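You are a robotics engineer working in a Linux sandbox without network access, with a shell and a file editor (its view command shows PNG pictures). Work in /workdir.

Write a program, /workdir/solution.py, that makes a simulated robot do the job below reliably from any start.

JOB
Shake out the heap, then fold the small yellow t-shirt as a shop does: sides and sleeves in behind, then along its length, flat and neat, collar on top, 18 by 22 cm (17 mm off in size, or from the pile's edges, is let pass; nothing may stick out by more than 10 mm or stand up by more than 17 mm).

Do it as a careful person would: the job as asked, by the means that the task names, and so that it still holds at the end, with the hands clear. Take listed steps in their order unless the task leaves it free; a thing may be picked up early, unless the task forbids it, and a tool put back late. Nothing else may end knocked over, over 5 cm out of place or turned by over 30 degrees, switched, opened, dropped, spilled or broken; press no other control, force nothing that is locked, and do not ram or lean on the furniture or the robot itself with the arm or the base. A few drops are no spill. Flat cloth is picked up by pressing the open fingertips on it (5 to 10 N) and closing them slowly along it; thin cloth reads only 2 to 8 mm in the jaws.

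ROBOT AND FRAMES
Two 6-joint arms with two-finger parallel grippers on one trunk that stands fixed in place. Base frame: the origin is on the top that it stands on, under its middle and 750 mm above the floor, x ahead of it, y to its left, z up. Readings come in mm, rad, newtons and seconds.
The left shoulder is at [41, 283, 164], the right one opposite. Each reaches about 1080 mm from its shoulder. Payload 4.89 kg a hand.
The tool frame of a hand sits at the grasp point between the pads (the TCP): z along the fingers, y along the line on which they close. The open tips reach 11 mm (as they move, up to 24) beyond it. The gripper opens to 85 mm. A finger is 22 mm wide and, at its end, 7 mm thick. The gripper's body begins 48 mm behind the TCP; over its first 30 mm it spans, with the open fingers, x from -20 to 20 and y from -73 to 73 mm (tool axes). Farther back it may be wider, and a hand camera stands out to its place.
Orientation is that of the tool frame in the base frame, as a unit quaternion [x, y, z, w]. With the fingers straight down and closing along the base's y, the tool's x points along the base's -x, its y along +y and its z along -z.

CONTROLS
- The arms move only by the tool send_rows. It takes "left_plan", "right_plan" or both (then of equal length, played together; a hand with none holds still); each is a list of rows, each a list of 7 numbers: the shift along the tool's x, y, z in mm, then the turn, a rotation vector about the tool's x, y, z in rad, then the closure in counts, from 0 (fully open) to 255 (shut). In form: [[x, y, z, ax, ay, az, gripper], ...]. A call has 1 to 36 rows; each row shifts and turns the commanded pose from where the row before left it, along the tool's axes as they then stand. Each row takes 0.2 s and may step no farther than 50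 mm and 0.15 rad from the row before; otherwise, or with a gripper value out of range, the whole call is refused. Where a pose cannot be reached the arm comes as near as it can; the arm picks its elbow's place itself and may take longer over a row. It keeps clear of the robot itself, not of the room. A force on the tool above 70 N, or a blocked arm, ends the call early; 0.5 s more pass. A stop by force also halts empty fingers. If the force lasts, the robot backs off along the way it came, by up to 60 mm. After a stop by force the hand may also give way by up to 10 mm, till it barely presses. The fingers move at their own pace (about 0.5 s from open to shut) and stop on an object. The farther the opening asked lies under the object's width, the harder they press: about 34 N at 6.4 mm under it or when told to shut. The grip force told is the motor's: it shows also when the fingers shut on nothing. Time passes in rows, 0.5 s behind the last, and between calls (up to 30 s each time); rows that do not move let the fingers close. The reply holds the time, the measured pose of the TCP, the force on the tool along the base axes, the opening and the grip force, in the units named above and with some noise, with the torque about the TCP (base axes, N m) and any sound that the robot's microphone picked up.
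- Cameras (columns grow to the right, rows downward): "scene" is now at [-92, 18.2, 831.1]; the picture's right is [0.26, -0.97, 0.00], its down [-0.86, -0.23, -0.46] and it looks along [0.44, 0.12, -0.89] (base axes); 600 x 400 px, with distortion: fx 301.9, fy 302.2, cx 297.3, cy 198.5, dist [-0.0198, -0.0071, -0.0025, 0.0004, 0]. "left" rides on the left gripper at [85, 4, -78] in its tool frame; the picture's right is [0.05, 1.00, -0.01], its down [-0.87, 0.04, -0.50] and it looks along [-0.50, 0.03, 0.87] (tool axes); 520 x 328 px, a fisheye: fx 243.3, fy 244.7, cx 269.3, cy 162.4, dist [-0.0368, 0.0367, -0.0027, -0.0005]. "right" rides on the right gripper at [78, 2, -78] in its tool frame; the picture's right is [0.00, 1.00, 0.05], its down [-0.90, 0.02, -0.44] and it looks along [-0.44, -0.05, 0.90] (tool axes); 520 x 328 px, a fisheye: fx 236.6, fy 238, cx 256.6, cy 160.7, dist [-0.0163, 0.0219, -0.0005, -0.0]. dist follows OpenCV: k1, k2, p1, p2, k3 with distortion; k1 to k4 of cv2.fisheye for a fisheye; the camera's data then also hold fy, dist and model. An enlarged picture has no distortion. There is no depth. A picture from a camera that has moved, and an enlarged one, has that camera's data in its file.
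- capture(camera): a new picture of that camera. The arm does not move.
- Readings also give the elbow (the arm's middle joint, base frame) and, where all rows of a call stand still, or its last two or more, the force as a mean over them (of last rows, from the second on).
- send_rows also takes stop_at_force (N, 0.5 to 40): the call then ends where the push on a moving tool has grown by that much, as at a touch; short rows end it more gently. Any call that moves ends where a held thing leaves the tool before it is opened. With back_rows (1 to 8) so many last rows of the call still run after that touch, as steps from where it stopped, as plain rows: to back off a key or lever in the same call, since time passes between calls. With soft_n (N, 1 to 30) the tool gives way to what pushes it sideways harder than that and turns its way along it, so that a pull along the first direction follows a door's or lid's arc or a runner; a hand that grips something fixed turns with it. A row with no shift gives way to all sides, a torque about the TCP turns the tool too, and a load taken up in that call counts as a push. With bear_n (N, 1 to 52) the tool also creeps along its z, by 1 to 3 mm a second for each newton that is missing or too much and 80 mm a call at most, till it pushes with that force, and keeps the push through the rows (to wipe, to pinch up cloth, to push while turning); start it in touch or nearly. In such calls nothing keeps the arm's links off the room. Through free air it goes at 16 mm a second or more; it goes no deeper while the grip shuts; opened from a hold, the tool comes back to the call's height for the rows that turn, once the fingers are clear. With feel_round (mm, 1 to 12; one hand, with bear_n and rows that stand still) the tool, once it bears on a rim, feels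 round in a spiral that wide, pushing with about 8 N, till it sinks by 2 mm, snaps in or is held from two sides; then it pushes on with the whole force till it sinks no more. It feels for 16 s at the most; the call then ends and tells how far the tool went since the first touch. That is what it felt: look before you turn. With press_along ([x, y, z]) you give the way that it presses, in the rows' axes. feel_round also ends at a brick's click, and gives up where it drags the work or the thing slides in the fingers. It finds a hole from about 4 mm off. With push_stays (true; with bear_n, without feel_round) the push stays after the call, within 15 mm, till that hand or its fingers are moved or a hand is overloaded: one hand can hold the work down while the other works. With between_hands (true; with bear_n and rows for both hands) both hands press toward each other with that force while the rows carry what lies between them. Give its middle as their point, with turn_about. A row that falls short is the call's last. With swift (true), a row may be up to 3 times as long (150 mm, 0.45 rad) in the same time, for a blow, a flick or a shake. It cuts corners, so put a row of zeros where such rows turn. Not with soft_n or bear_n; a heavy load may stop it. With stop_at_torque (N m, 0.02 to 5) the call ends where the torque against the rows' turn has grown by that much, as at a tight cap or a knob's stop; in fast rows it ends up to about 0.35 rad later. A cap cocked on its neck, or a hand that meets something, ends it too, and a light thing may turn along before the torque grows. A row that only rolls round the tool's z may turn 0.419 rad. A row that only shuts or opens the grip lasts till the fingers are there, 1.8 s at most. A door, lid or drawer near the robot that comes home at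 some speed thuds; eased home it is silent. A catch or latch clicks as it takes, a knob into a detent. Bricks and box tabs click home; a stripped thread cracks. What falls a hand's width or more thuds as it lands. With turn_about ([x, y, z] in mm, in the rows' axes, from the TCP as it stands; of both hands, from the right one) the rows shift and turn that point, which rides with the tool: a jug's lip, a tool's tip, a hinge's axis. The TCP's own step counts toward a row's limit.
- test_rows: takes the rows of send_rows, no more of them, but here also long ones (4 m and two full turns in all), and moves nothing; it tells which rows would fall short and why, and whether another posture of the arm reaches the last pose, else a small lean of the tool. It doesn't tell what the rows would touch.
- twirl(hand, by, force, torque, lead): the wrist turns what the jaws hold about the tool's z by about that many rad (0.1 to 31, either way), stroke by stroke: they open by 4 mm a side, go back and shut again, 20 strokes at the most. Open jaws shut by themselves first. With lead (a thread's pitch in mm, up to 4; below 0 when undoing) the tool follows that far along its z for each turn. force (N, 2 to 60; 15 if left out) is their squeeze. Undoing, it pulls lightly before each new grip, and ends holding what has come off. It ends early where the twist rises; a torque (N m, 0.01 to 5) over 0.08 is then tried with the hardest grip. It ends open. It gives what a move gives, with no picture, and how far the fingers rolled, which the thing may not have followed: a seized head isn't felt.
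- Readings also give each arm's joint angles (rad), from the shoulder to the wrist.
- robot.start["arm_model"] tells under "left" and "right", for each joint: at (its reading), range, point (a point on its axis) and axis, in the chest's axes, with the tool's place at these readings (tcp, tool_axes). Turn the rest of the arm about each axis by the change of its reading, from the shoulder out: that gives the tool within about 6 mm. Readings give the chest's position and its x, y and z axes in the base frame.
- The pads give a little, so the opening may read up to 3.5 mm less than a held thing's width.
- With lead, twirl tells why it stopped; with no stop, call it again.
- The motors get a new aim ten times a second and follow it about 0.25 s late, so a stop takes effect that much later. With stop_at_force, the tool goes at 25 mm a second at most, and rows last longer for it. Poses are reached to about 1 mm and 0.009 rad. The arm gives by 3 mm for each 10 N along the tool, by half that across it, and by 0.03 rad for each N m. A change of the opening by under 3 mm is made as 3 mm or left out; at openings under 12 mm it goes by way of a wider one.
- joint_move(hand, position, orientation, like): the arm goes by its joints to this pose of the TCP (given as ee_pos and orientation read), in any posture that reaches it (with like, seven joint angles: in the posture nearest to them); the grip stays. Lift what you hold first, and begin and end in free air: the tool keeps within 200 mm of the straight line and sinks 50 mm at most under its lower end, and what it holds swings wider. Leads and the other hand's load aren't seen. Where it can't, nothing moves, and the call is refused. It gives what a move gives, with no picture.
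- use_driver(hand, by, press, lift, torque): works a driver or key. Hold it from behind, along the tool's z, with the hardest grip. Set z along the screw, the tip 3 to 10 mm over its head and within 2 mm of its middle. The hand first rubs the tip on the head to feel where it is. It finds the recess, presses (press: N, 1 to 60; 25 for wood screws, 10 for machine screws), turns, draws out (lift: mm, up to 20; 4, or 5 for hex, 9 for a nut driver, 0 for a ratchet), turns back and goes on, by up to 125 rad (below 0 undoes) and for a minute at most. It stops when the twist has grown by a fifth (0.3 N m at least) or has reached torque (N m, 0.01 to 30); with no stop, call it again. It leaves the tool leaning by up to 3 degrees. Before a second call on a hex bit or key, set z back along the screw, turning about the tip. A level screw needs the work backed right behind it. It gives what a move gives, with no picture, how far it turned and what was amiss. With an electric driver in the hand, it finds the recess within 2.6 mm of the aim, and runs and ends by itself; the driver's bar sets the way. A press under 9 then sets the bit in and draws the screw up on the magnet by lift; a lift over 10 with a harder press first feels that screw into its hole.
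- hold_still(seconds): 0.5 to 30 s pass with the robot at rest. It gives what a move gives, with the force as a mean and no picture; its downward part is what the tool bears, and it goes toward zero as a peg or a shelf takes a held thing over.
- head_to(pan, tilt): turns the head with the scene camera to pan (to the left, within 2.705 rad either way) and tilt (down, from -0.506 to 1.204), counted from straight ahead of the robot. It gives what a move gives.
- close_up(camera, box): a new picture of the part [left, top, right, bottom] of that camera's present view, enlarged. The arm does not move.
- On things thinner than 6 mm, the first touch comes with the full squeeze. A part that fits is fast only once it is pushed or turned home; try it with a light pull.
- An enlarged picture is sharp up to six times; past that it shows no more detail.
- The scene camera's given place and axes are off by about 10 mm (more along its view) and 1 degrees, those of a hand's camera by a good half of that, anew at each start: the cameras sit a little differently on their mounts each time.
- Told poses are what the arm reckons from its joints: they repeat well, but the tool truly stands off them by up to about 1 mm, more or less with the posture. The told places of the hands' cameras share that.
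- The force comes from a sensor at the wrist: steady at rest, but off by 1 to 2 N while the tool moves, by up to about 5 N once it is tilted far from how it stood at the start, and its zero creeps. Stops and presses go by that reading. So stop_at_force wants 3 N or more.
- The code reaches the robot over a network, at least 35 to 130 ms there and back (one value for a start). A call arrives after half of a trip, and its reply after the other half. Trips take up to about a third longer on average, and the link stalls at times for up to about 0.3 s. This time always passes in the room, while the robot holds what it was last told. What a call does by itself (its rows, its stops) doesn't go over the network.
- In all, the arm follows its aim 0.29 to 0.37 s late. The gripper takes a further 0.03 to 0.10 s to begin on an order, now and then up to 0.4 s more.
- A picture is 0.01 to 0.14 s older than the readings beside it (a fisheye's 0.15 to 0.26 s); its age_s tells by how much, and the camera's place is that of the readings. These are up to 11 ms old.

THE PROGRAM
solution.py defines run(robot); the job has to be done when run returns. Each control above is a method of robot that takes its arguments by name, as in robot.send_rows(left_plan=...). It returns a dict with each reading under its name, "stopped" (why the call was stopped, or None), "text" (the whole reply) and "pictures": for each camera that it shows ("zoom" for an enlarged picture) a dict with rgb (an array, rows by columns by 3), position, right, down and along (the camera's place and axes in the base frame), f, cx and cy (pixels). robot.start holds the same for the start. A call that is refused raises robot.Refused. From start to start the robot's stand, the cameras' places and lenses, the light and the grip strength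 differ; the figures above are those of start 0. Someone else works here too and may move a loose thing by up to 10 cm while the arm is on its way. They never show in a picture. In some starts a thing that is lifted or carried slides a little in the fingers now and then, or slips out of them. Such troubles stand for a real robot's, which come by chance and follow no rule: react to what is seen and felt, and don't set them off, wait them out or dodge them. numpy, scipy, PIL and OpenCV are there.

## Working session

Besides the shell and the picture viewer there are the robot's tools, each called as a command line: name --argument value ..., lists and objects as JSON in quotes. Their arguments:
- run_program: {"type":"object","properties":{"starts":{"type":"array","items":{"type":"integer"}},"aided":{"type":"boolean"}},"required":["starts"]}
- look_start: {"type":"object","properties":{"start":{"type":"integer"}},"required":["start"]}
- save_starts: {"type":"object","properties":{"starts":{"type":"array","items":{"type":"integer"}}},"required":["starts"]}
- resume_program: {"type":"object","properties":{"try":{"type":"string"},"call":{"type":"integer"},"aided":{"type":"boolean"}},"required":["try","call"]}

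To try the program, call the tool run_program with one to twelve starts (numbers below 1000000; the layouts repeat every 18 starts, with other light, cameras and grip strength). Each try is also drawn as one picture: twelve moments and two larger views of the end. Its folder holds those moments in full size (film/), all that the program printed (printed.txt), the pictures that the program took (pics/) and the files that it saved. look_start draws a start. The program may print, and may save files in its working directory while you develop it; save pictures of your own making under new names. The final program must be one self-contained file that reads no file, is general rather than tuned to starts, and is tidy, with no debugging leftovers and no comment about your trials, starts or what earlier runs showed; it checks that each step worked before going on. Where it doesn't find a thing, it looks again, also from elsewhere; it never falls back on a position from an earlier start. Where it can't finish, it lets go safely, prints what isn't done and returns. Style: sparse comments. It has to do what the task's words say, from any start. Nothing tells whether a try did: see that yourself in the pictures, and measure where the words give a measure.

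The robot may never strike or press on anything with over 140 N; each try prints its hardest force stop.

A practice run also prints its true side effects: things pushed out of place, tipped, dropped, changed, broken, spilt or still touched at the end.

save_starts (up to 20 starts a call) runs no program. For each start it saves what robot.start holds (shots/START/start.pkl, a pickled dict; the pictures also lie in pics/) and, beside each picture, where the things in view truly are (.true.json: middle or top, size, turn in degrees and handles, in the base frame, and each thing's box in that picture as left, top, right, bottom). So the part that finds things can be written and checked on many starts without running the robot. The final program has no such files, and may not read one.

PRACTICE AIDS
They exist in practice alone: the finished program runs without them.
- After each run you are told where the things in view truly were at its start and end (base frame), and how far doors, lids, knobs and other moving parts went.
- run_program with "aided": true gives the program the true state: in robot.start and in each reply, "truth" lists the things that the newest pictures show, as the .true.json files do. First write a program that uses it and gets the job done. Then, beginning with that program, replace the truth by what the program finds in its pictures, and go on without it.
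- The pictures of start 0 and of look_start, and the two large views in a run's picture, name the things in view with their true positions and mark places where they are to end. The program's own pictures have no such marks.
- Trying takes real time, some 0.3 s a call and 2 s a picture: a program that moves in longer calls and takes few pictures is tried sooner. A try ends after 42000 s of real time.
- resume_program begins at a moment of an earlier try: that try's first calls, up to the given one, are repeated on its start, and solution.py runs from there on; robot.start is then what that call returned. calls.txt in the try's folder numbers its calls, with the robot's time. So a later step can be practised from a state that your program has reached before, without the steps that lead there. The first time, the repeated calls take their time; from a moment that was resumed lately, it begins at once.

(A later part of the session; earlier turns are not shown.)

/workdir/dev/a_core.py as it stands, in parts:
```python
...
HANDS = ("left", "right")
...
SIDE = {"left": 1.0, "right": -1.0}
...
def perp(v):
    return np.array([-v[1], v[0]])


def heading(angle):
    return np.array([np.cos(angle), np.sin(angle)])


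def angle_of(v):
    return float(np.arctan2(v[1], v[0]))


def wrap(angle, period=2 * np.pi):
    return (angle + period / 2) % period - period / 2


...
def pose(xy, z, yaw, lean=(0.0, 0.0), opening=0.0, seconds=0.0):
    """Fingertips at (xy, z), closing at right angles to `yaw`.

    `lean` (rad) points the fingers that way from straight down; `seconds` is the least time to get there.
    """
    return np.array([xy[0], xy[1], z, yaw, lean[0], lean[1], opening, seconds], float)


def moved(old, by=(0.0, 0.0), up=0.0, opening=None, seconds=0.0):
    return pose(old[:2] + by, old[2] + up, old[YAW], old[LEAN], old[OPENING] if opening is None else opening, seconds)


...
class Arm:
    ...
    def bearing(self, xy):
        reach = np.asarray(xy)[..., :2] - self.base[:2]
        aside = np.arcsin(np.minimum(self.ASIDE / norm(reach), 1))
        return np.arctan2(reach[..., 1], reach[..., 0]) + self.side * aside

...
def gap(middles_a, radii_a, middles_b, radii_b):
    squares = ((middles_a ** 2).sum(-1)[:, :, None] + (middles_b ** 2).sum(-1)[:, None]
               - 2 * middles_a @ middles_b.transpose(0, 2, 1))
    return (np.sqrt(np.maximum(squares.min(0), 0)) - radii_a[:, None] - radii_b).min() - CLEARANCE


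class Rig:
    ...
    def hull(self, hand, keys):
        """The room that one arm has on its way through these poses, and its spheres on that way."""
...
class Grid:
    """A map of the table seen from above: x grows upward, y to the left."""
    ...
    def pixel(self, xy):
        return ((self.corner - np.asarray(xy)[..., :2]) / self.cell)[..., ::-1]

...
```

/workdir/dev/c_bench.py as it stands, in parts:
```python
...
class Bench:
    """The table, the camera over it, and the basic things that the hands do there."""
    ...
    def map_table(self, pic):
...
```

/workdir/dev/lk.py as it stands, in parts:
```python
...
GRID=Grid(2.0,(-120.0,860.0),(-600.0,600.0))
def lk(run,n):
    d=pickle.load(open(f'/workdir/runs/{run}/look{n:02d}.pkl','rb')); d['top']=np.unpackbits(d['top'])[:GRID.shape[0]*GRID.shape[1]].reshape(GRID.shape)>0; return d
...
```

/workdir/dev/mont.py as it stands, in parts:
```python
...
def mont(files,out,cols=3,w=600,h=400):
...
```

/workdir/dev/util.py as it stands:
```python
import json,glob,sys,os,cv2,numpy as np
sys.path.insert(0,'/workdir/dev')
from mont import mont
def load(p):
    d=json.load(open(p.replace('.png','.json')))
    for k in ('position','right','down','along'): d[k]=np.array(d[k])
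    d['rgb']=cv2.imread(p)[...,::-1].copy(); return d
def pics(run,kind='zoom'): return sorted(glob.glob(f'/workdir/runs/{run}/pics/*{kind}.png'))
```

View /workdir/m1.png

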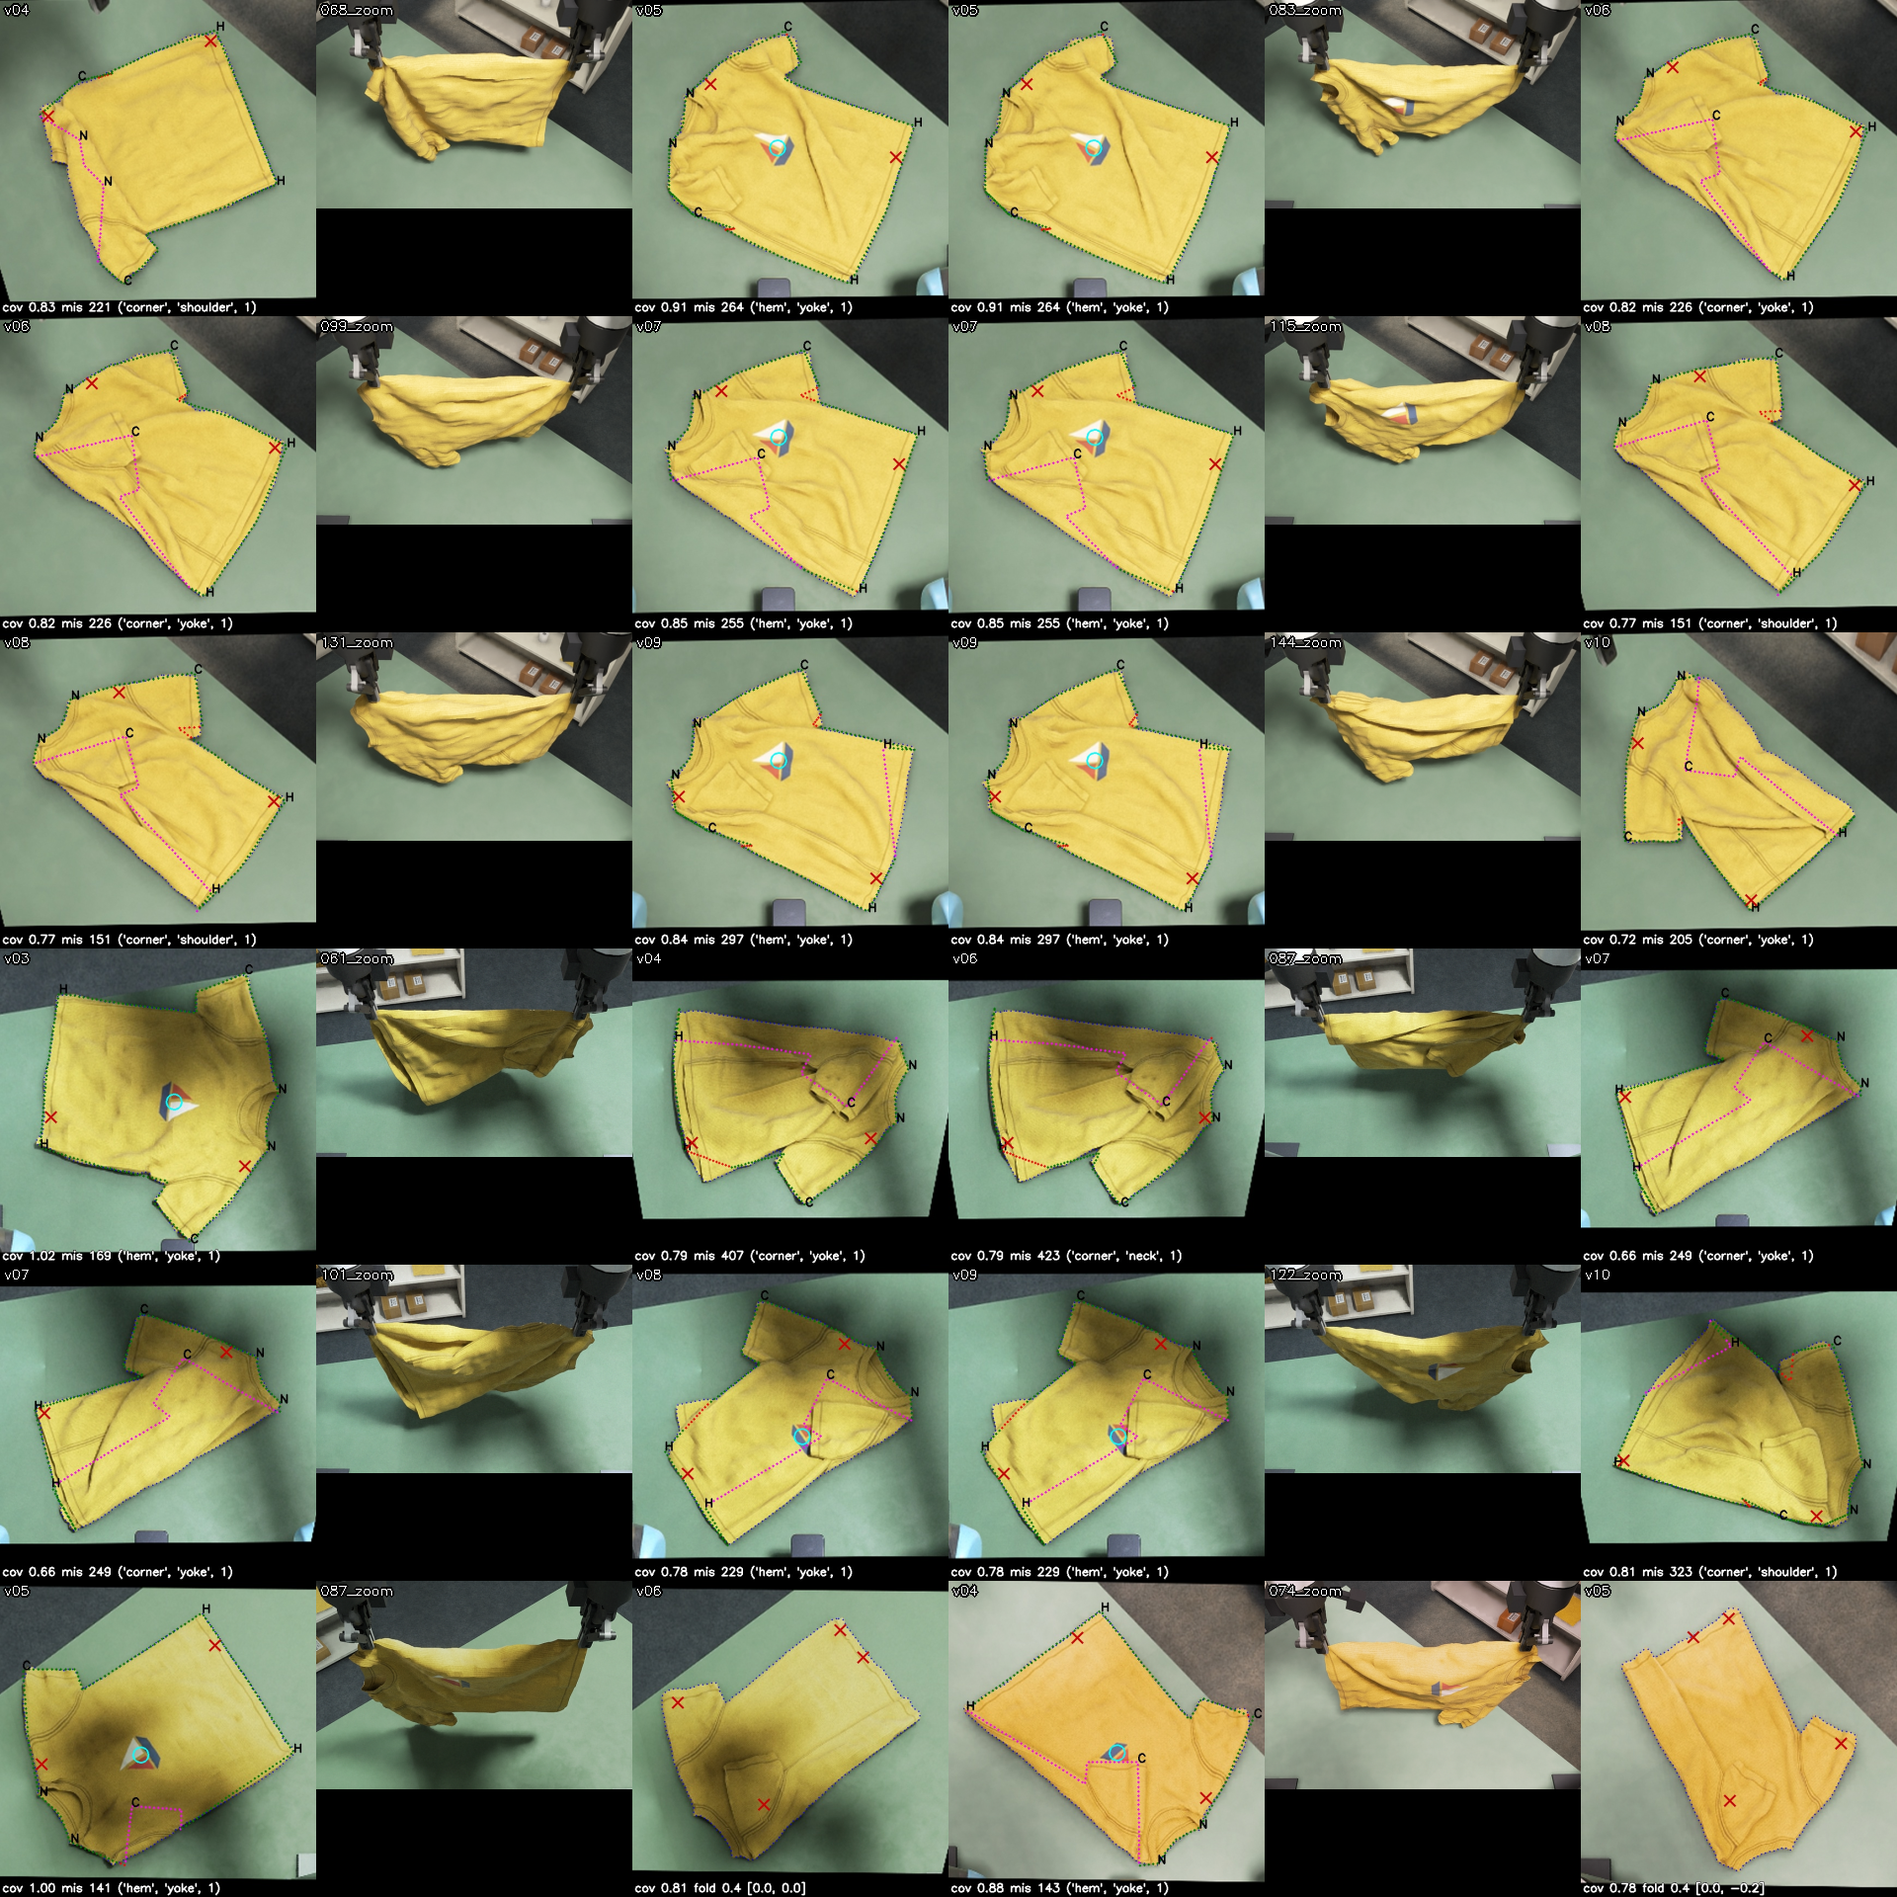

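```bash
cd /workdir && cat > dev/t5.py <<'EOF'
exec(open('/workdir/dev/lk.py').read())
class R: pass
def bench(n):
    r=R(); r.start=pickle.load(open(f'/workdir/shots/{n}/start.pkl','rb')); b=Bench(r); b.z=-5
    b.map_table(r.start['pictures']['scene']); return b
bs=[bench(n) for n in (5,17,16)]; rig=bs[0].rig
G=Grid(25.0,(-120.0,860.0),(-600.0,600.0)); ims=[]
for deg in (0,30,55,70,90,120):
    ax=heading(np.radians(deg)); n=perp(ax); im=np.zeros(G.shape+(3,),np.uint8)
    for i,j in np.ndindex(G.shape):
        m=G.xy[i,j]
        if m[0]<50 or m[0]>720 or abs(m[1])>480: continue
        for c,sw in ((2,1),(1,-1)):
            opts={}
            for h in HANDS:
                d=n*SIDE[h]*sw; opts[h]=[]
                for t in (0,.2,-.2,.4,-.4):
                  for dd in (d,-d):
                    b=rig.arm[h].bearing(m); yaw=b+wrap(angle_of(dd)-b)
                    p=pose(m+68*d,0,yaw,t*d); room,*hull=rig.hull(h,[moved(p,up=120),p])
                    if room>0: opts[h].append((abs(t),hull))
            best=min([max(a[0],b[0]) for a in opts['left'] for b in opts['right'] if gap(*a[1],*b[1])>0],default=9)
            im[i,j,c]=max(0,255-best*400)
    im=cv2.resize(im,GRID.shape[::-1],interpolation=0)
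    for b in bs: im[np.abs(b.free)<2]=(255,255,255)
    c=GRID.pixel((750,400)).astype(int); cv2.arrowedLine(im,tuple(c.tolist()),tuple(GRID.pixel((750,400)+100*ax).astype(int).tolist()),(255,255,0),2)
    for x in range(0,801,100):
        for y in range(-500,501,100): cv2.circle(im,tuple(GRID.pixel((x,y)).astype(int).tolist()),2,(255,100,100),-1)
    ims.append(im)
mont(ims,'/workdir/m1.png',3,600,490)
EOF
time python3 dev/t5.py
```

```text
real	1m30.609s
user	1m30.621s
sys	0m0.176s
```

View /workdir/m1.png

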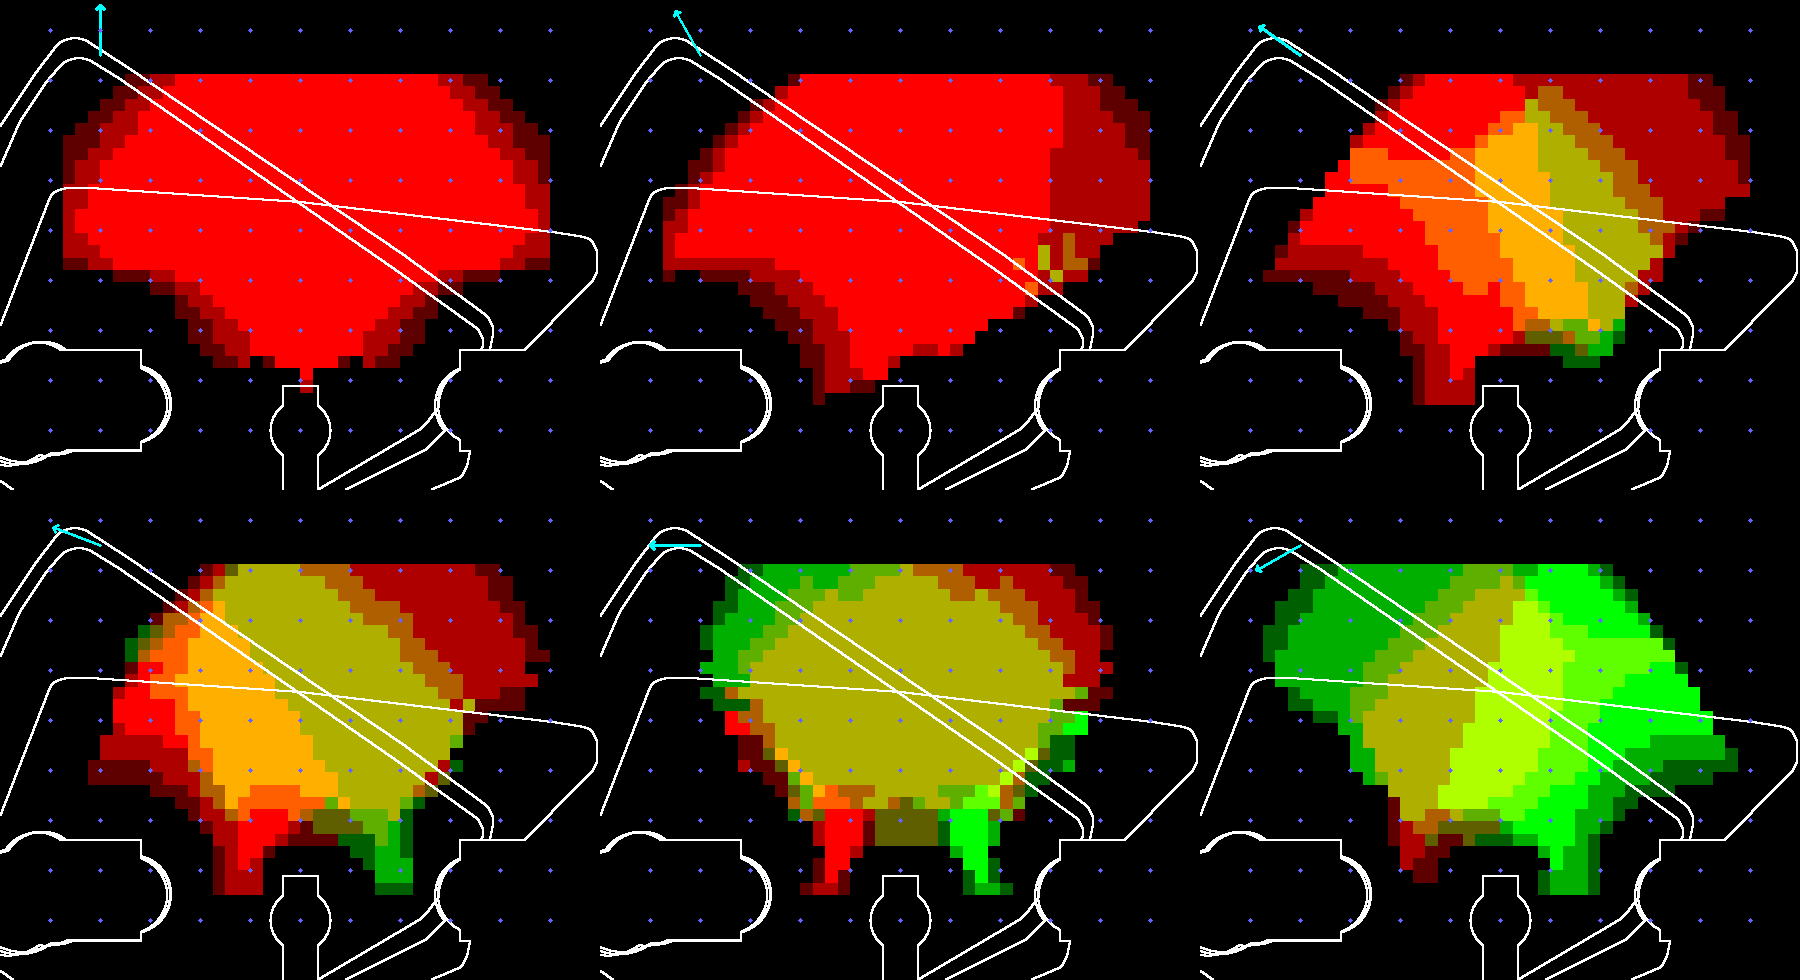

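```bash
cd /workdir && wc -l dev/*.py && cat dev/build.sh && cat dev/a_core.py
```

```text
   435 dev/a_core.py
   209 dev/b_shirt.py
    46 dev/base.py
   279 dev/c_bench.py
    19 dev/cam.py
   464 dev/d_job.py
    79 dev/dbg.py
    20 dev/draw.py
    17 dev/e1.py
    16 dev/e2.py
    68 dev/e3.py
    40 dev/e4.py
    28 dev/ecommon.py
     5 dev/ed.py
    47 dev/fake.py
    16 dev/hang.py
    40 dev/kin.py
    19 dev/lk.py
    17 dev/mont.py
   316 dev/old_core.py
    29 dev/rel.py
    29 dev/sm.py
    24 dev/t1.py
    25 dev/t2.py
    15 dev/t3.py
    20 dev/t4.py
    30 dev/t5.py
     8 dev/util.py
     6 dev/var.py
  2366 total
cd /workdir; cat dev/a_core.py dev/b_shirt.py dev/c_bench.py dev/d_job.py dev/draw.py dev/dbg.py dev/var.py > solution.py
"""Shakes a heaped t-shirt out and folds it as a shop does."""
import itertools

import cv2
import numpy as np
from scipy import ndimage
from scipy.optimize import least_squares
from scipy.spatial import cKDTree
from scipy.spatial.transform import Rotation as Rot

HANDS = ("left", "right")
OTHER = {"left": "right", "right": "left"}
SIDE = {"left": 1.0, "right": -1.0}
ROW_TIME = 0.2
MOST_ROWS = 36
FULL_OPENING = 85.0
TIP = 24.0
UP = np.array([0.0, 0.0, 1.0])


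class Setback(Exception):
    """A step did not work; the shirt is put down and looked at again."""


def unit(v):
    v = np.asarray(v, float)
    return v / max(np.linalg.norm(v), 1e-9)


def norm(v):
    return np.linalg.norm(v, axis=-1)


def perp(v):
    return np.array([-v[1], v[0]])


def heading(angle):
    return np.array([np.cos(angle), np.sin(angle)])


def angle_of(v):
    return float(np.arctan2(v[1], v[0]))


def wrap(angle, period=2 * np.pi):
    return (angle + period / 2) % period - period / 2


def at(xy, z):
    return np.array([xy[0], xy[1], z], float)


def spaced(polygon, step):
    """Points at even steps round a closed polygon."""
    ring = np.vstack([polygon, polygon[:1]])
    run = np.r_[0, np.cumsum(norm(np.diff(ring, axis=0)))]
    marks = np.linspace(0, run[-1], max(int(run[-1] / step), 8), endpoint=False)
    return np.stack([np.interp(marks, run, column) for column in ring.T], 1)


# ---------------------------------------------------------------- arms

YAW, LEAN, OPENING, SECONDS = 3, slice(4, 6), 6, 7
MAST = np.linspace([10.0, 0.0, 0.0], [-40.0, 0.0, 850.0], 18)
MAST_RADII = np.full(len(MAST), 50.0)
CLEARANCE = 15.0


def pose(xy, z, yaw, lean=(0.0, 0.0), opening=0.0, seconds=0.0):
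    """Fingertips at (xy, z), closing at right angles to `yaw`.

    `lean` (rad) points the fingers that way from straight down; `seconds` is the least time to get there.
    """
    return np.array([xy[0], xy[1], z, yaw, lean[0], lean[1], opening, seconds], float)


def moved(old, by=(0.0, 0.0), up=0.0, opening=None, seconds=0.0):
    return pose(old[:2] + by, old[2] + up, old[YAW], old[LEAN], old[OPENING] if opening is None else opening, seconds)


def tool_frames(poses):
    """TCP places and turns of an array of poses."""
    swing = Rot.from_rotvec(np.stack([poses[:, 5], -poses[:, 4], np.zeros(len(poses))], 1))
    turns = swing * Rot.from_rotvec(poses[:, YAW, None] * UP) * Rot.from_quat([0, 1, 0, 0])
    return poses[:, :3] - turns.apply(TIP * UP), turns


class Arm:
    """Joint angles and a hull of spheres for the elbow-up posture."""

    UPPER, FORE, ASIDE, WRIST, HAND = 425.0, 392.0, 134.0, 100.0, 242.0
    BEND = (0.35, 2.8)
    HAND_SPHERES = np.array([(0, 0, -265, 46), (0, 0, -210, 44), (0, 0, -160, 42), (0, 0, -110, 42),
                             (0, 42, -65, 26), (0, -42, -65, 26), (0, 0, -25, 28), (0, 0, 8, 18),
                             (82, 0, -88, 28), (58, 0, -112, 20)], float)

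    def __init__(self, hand, model, chest):
        self.side = SIDE[hand]
        self.base = np.array(model["point"][0]) + chest
        self.range = np.array(model["range"])[[0, 1, 3, 6]]
        self.range[2] = self.BEND

    def bearing(self, xy):
        reach = np.asarray(xy)[..., :2] - self.base[:2]
        aside = np.arcsin(np.minimum(self.ASIDE / norm(reach), 1))
        return np.arctan2(reach[..., 1], reach[..., 0]) + self.side * aside

    def posture(self, poses):
        """Gives the least room (rad) to any joint's end, and the spheres' middles and radii."""
        tcp, turns = tool_frames(poses)
        axes = turns.as_matrix()
        wrist = tcp - self.HAND * axes[:, :, 2]
        bearing = self.bearing(wrist)
        out = np.stack([np.cos(bearing), np.sin(bearing), 0 * bearing], 1)
        across = np.cross(UP, out)
        link = np.cross(axes[:, :, 2], across)
        square = norm(link)
        link /= square[:, None]
        knuckle = wrist - self.WRIST * link
        r, h = ((knuckle - self.base) * out).sum(1), knuckle[:, 2] - self.base[2]
        bend = np.arccos(np.clip((r * r + h * h - self.UPPER ** 2 - self.FORE ** 2) / (2 * self.UPPER * self.FORE), -1, 1))
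        lift = np.arctan2(r, h) - np.arctan2(self.FORE * np.sin(bend), self.UPPER + self.FORE * np.cos(bend))
        roll = np.arctan2((np.cross(axes[:, :, 2], link) * axes[:, :, 0]).sum(1), -(link * axes[:, :, 0]).sum(1))
        roll = poses[:, YAW] - bearing + wrap(roll - poses[:, YAW] + bearing)
        angles = np.stack([bearing, lift, bend, roll], 1)
        room = min((angles - self.range[:, 0]).min(), (self.range[:, 1] - angles).min(),
                   square.min() - 0.4, (r.min() - 60) / 300)

        inward = -self.side * across
        shoulder = self.base + self.ASIDE * inward
        elbow = shoulder + self.UPPER * (np.sin(lift)[:, None] * out + np.cos(lift)[:, None] * UP)
        links = [(self.base + 0 * inward, shoulder + 15 * inward, 3, 62), (shoulder, elbow, 8, 54),
                 (elbow + 15 * inward, elbow - self.ASIDE * inward, 3, 62),
                 (elbow - self.ASIDE * inward, knuckle - self.ASIDE * inward, 8, 48),
                 (knuckle - self.ASIDE * inward, knuckle, 3, 48), (knuckle - 20 * link, wrist, 3, 46)]
        middles = [a + s * (b - a) for a, b, count, _ in links for s in np.linspace(0, 1, count)]
        middles += [tcp + axes @ sphere[:3] for sphere in self.HAND_SPHERES]
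        radii = [radius for _, _, count, radius in links for _ in range(count)] + list(self.HAND_SPHERES[:, 3])
        return room, np.stack(middles, 1), np.array(radii)


def gap(middles_a, radii_a, middles_b, radii_b):
    squares = ((middles_a ** 2).sum(-1)[:, :, None] + (middles_b ** 2).sum(-1)[:, None]
               - 2 * middles_a @ middles_b.transpose(0, 2, 1))
    return (np.sqrt(np.maximum(squares.min(0), 0)) - radii_a[:, None] - radii_b).min() - CLEARANCE


class Rig:
    """Moves the hands along ways: for each hand, an equally long list of poses."""

    def __init__(self, robot):
        self.robot = robot
        self.reading = robot.start
        chest = np.array(robot.start["chest position"])
        self.arm = {h: Arm(h, robot.start["arm_model"][h], chest) for h in HANDS}
        self.pose = {h: self.measured(h) for h in HANDS}

    def measured(self, hand):
        turn = Rot.from_quat(self.reading[hand + "_orientation"])
        along = turn.apply(UP)
        tip = self.reading[hand + "_ee_pos"] + TIP * along
        lean = unit(along[:2]) * np.arccos(np.clip(-along[2], -1, 1))
        yaw = angle_of((Rot.from_rotvec([-lean[1], lean[0], 0]) * turn).apply([-1, 0, 0]))
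        joints = self.reading[hand + "_joint angles"]
        wound = SIDE[hand] * (joints[6] - joints[0])
        return pose(tip, tip[2], wound + wrap(yaw - wound), lean, min(self.width(hand), FULL_OPENING))

    def force(self, hand):
        return np.array(self.reading[hand + "_ft_force"], float)

    def width(self, hand):
        return self.reading[hand + "_width"]

    def hull(self, hand, keys):
        """The room that one arm has on its way through these poses, and its spheres on that way."""
        steps = np.linspace(0, len(keys) - 1, 3 * len(keys) - 2)[1:]
        poses = np.stack([np.interp(steps, np.arange(len(keys)), column) for column in np.transpose(keys)], 1)
        joint_room, middles, radii = self.arm[hand].posture(poses)
        n = len(Arm.HAND_SPHERES)
        room = 300 * (joint_room - 0.05)
        if room > 0:
            room = min(room, gap(middles, radii, MAST[None], MAST_RADII),
                       gap(middles[:, -n:], radii[-n:], middles[:, :11], radii[:11]))
        return room, middles, radii

    def room(self, ways, start=None):
        """How far (about mm) the ways keep from joint ends and from the robot itself; under 0 they can't be gone."""
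        start = start or self.pose
        count = len(next(iter(ways.values())))
        spheres, least = [], np.inf
        for h in HANDS:
            room, *hull = self.hull(h, [start[h], *ways.get(h, [start[h]] * count)])
            if room < 0:
                return room
            spheres, least = spheres + hull, min(least, room)
        return min(least, gap(*spheres))

    def rows(self, hand, poses):
        poses = np.array([self.pose[hand], *poses])
        tcp, turns = tool_frames(poses)
        back = turns[:-1].inv()
        closure = np.clip(np.round(255 * (1 - poses[1:, OPENING] / FULL_OPENING)), 0, 255)
        return np.column_stack([back.apply(np.diff(tcp, axis=0)), (back * turns[1:]).as_rotvec(), closure]).tolist()

    def play(self, paths, **options):
        """Sends one pose a row; tells why the call was stopped, if it was."""
        for first in range(0, len(next(iter(paths.values()))), MOST_ROWS):
            part = {h: path[first:first + MOST_ROWS] for h, path in paths.items()}
            self.reading = self.robot.send_rows(**{h + "_plan": self.rows(h, p) for h, p in part.items()}, **options)
            stopped = self.reading["stopped"]
            for h, poses in part.items():
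                aim, got = moved(poses[-1]), self.measured(h)
                astray = norm(got[:3] - aim[:3]) > 12 or abs(wrap(got[YAW] - aim[YAW])) > 0.1
                if astray and "bear_n" not in options:
                    stopped = stopped or f"the {h} hand fell short of its aim"
                self.pose[h] = aim
            if stopped or "bear_n" in options:
                for h in part:
                    self.pose[h] = moved(self.measured(h), opening=self.pose[h][OPENING])
            if stopped:
                return stopped
        return None

    def go(self, ways, speed=240.0, spin=1.8, ramp=0.3, **options):
        """Spreads the ways over rows, easing in and out."""
        keys = {h: np.array([self.pose[h], *way]) for h, way in ways.items()}
        spans = 1e-3
        for k in keys.values():
            d = np.diff(k, axis=0)
            for seconds in (norm(d[:, :3]) / speed, norm(d[:, 3:6]) / spin, k[1:, SECONDS]):
                spans = np.maximum(spans, seconds)
        marks = np.r_[0, np.cumsum(spans)]
        count = int(np.ceil((marks[-1] + min(ramp, marks[-1])) / ROW_TIME - 1e-6))
        middle = (np.arange(count) + 0.5) * ROW_TIME
        pace = np.minimum(1, np.minimum(middle, middle[::-1]) / max(ramp, 1e-3))
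        times = np.cumsum(pace) / pace.sum() * marks[-1]
        paths = {h: np.stack([np.interp(times, marks, column) for column in k.T], 1) for h, k in keys.items()}
        rows = np.vstack([self.rows(h, path) for h, path in paths.items()])
        if norm(rows[:, :3]).max() > 49.5 or norm(rows[:, 3:6]).max() > 0.148:
            options["swift"] = True
        stopped = self.play(paths, **options)
        if stopped and not ("stop_at_force" in options and "force" in stopped):
            raise Setback(stopped)
        return stopped


# ---------------------------------------------------------------- pictures

def project(pic, points):
    d = np.asarray(points, float) - pic["position"]
    depth = np.maximum(d @ pic["along"], 1e-6)
    a, b = d @ pic["right"] / depth, d @ pic["down"] / depth
    k = pic.get("dist")
    if k is not None and pic.get("model") == "fisheye":
        r = np.hypot(a, b) + 1e-12
        t = np.arctan(r)
        gain = t * (1 + k[0] * t ** 2 + k[1] * t ** 4 + k[2] * t ** 6 + k[3] * t ** 8) / r
        a, b = a * gain, b * gain
    elif k is not None:
        r2 = np.minimum(a * a + b * b, 3.0)
        gain = 1 + k[0] * r2 + k[1] * r2 ** 2 + k[4] * r2 ** 3
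        a, b = (a * gain + 2 * k[2] * a * b + k[3] * (r2 + 2 * a * a),
                b * gain + k[2] * (r2 + 2 * b * b) + 2 * k[3] * a * b)
    return np.stack([pic["f"] * a + pic["cx"], pic.get("fy", pic["f"]) * b + pic["cy"]], -1)


def ray(pic, pixels):
    """Sight lines of an enlarged (undistorted) picture."""
    pixels = np.asarray(pixels, float)
    a = (pixels[..., :1] - pic["cx"]) / pic["f"]
    b = (pixels[..., 1:] - pic["cy"]) / pic.get("fy", pic["f"])
    return pic["along"] + a * pic["right"] + b * pic["down"]


def on_plane(pic, pixels, point, normal=UP):
    d = ray(pic, pixels)
    return pic["position"] + d * (((point - pic["position"]) @ normal) / (d @ normal))[..., None]


class Grid:
    """A map of the table seen from above: x grows upward, y to the left."""

    def __init__(self, cell, x=(-250.0, 900.0), y=(-700.0, 700.0)):
        self.cell = cell
        self.corner = np.array([x[1], y[1]])
        self.xy = np.stack(np.meshgrid(np.arange(x[1], x[0], -cell), np.arange(y[1], y[0], -cell),
                                       indexing="ij"), -1)
        self.shape = self.xy.shape[:2]

    def pixel(self, xy):
        return ((self.corner - np.asarray(xy)[..., :2]) / self.cell)[..., ::-1]

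    def place(self, pixels):
        return self.corner - np.asarray(pixels, float)[..., ::-1] * self.cell

    def view(self, pic, z):
        uv = project(pic, np.dstack([self.xy, np.full(self.shape, z)])).astype(np.float32)
        return cv2.remap(np.ascontiguousarray(pic["rgb"]), uv[..., 0], uv[..., 1], cv2.INTER_LINEAR)

    def sample(self, field, xy):
        uv = self.pixel(xy)
        flat = uv.reshape(-1, 2)
        return ndimage.map_coordinates(field, [flat[:, 1], flat[:, 0]], order=1, mode="nearest").reshape(uv.shape[:-1])

    def fill(self, polygon):
        mask = np.zeros(self.shape, np.uint8)
        cv2.fillPoly(mask, [np.round(self.pixel(polygon) * 16).astype(np.int32)], 1, shift=4)
        return mask > 0

    def depth(self, mask):
        """Distance to the mask's edge in mm, negative outside."""
        inside = cv2.distanceTransform(mask.astype(np.uint8), cv2.DIST_L2, 5)
        outside = cv2.distanceTransform((~mask).astype(np.uint8), cv2.DIST_L2, 5)
        return np.where(mask, inside - 0.5, 0.5 - outside) * self.cell

    def outline(self, mask):
        contours, _ = cv2.findContours(mask.astype(np.uint8), cv2.RETR_EXTERNAL, cv2.CHAIN_APPROX_NONE)
        return self.place(max(contours, key=cv2.contourArea)[:, 0])


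def channels(rgb, blur):
    return cv2.split(cv2.GaussianBlur(rgb.astype(np.float32), (0, 0), blur) + 6)


def yellowness(rgb, blur=0.7):
    r, _, b = (c + 60 * np.clip((c - 206) / 55, 0, 1) ** 3 for c in channels(rgb, blur))  # undoes the glare
    return (r - b) / (r + b)


def greenness(rgb, blur=1.5):
    r, g, b = channels(rgb, blur)
    return (2 * g - r - b) / (2 * g + r + b)


def disc(radius):
    return cv2.getStructuringElement(cv2.MORPH_ELLIPSE, (2 * int(radius) + 1,) * 2)


def opened(mask, radius):
    return cv2.morphologyEx(mask.astype(np.uint8), cv2.MORPH_OPEN, disc(radius)) > 0


def closed(mask, radius):
    return cv2.morphologyEx(mask.astype(np.uint8), cv2.MORPH_CLOSE, disc(radius)) > 0


def main_blob(mask, within):
    """The connected part of the mask that covers most of `within`."""
    labels, count = ndimage.label(mask)
    sizes = np.bincount(labels[within], minlength=count + 1)
    sizes[0] = 0
    return (labels == sizes.argmax()) & (sizes.max() > 0)


def find_table(pic, z):
    """The table top as a convex polygon, and its yellowness."""
    grid = Grid(4.0)
    rgb = grid.view(pic, z)
    green, yellow, seen = greenness(rgb), yellowness(rgb), rgb.any(2)
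    reach = norm(grid.xy)
    near = seen & (reach > 90) & (reach < 260)
    tone = np.median(yellow[near])
    cloth = yellow > tone + 0.16
    level = np.median(green[near & ~cloth])
    floor = np.percentile(green[seen & ~cloth & (grid.xy[..., 0] > 300)], 20)
    top = (green > floor + 0.55 * (level - floor)) & seen & (yellow > tone - 0.1)
    top = main_blob(opened(closed(opened(top | cloth, 2), 2), 9), near)
    return cv2.convexHull(grid.outline(top).astype(np.float32))[:, 0].astype(float), tone


def local_mean(values, mask, sigma):
    weight = cv2.GaussianBlur(mask.astype(np.float32), (0, 0), sigma)
    total = cv2.GaussianBlur((values * mask).astype(np.float32), (0, 0), sigma)
    return (total + 1e-3 * values[mask].mean()) / (weight + 1e-3)


def find_cloth(rgb, tone, within):
    """The yellow thing that covers most of `within`, its edge set halfway between cloth and table."""
    yellow = yellowness(rgb)
    r, g, b = channels(rgb, 0.5)
    least = tone + np.interp(r, (232, 250), (0.16, 0.1))
    rough = main_blob(closed(opened((yellow > least) & (r > 30), 1), 2), within)
    core = cv2.erode(rough.astype(np.uint8), disc(2)) > 0
    if core.sum() < 50:
        return np.zeros_like(rough)
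    near = cv2.dilate(rough.astype(np.uint8), disc(3)) > 0
    bare = ~near & (np.abs(yellow - tone) < 0.16) & rgb.any(2)
    excess = r - b * local_mean(r / b, bare, 6)
    fine = core | (near & (excess > 0.5 * local_mean(excess, core, 3)))
    cloth = ndimage.binary_fill_holes(main_blob(opened(fine, 1), core))
    bays = opened(ndimage.binary_fill_holes(closed(cloth, 22)) & ~cloth & within, 2)
    blue = opened(bays & (b > 1.05 * g), 1)
    return ndimage.binary_fill_holes(closed(cloth | main_blob(bays, blue), 3)) if blue.sum() > 20 else cloth


def find_print(rgb, cloth, least):
    """The pixels of the chest print: a patch within the cloth that is not yellow."""
    inner = cv2.erode(cloth.astype(np.uint8), disc(2)) > 0
    if not inner.any():
        return inner
    r, g, b = channels(rgb, 0.7)
    blue, red = np.log(b / g), np.log(r / g)
    blue, red = blue - np.median(blue[inner]), red - np.median(red[inner])
    patch = opened(inner & ((blue > 0.55) | ((red > 0.3) & (blue > 0.2))), 1)
    patch = main_blob(closed(patch, 4), inner)
    coloured = patch & (((red > 0.3) & (blue > 0.2)) | (b > 1.05 * g))
    return patch & (coloured.sum() >= least)


def fingertip_offset(pic, tcp, turn):
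    """By how many pixels the shut fingertips show off the place where they should."""
    def block(x, y, z):
        corners = [(i * x, j * y, k) for i in (-1, 1) for j in (-1, 1) for k in z]
        return cv2.convexHull(np.round((project(pic, tcp + turn.apply(corners)) - tip + half) * 16).astype(np.int32))

    tip = project(pic, tcp + turn.apply(TIP * UP))
    scale = pic["f"] / norm(tcp - pic["position"])
    half = int(32 * scale)
    pads, backs = np.zeros((2, 2 * half + 1, 2 * half + 1), np.uint8)
    cv2.fillConvexPoly(pads, block(11, 6.5, (-14, TIP)), 1, shift=4)
    cv2.fillConvexPoly(backs, block(7.5, 13, (-40, 19.5)), 1, shift=4)
    shape = pads | backs
    rim = cv2.dilate(shape, disc(6 * scale)) - shape
    pattern = (shape / shape.sum() - rim / rim.sum()).astype(np.float32)
    green = greenness(pic["rgb"], 0.8)
    r, g, b = channels(pic["rgb"], 0.8)
    v, u = np.indices(green.shape)
    around = np.hypot(u - tip[0], v - tip[1]) < 70 * scale
    table = np.percentile(green[around], 70)
    steel = np.percentile(green[around], 8)
    grey = np.clip((table - green) / (table - steel), 0, 1).astype(np.float32)
    match = np.where(around, cv2.filter2D(grey, -1, pattern), -1)
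    row, column = np.unravel_index(match.argmax(), match.shape)
    return np.array([column, row]) - tip, match.max()
```

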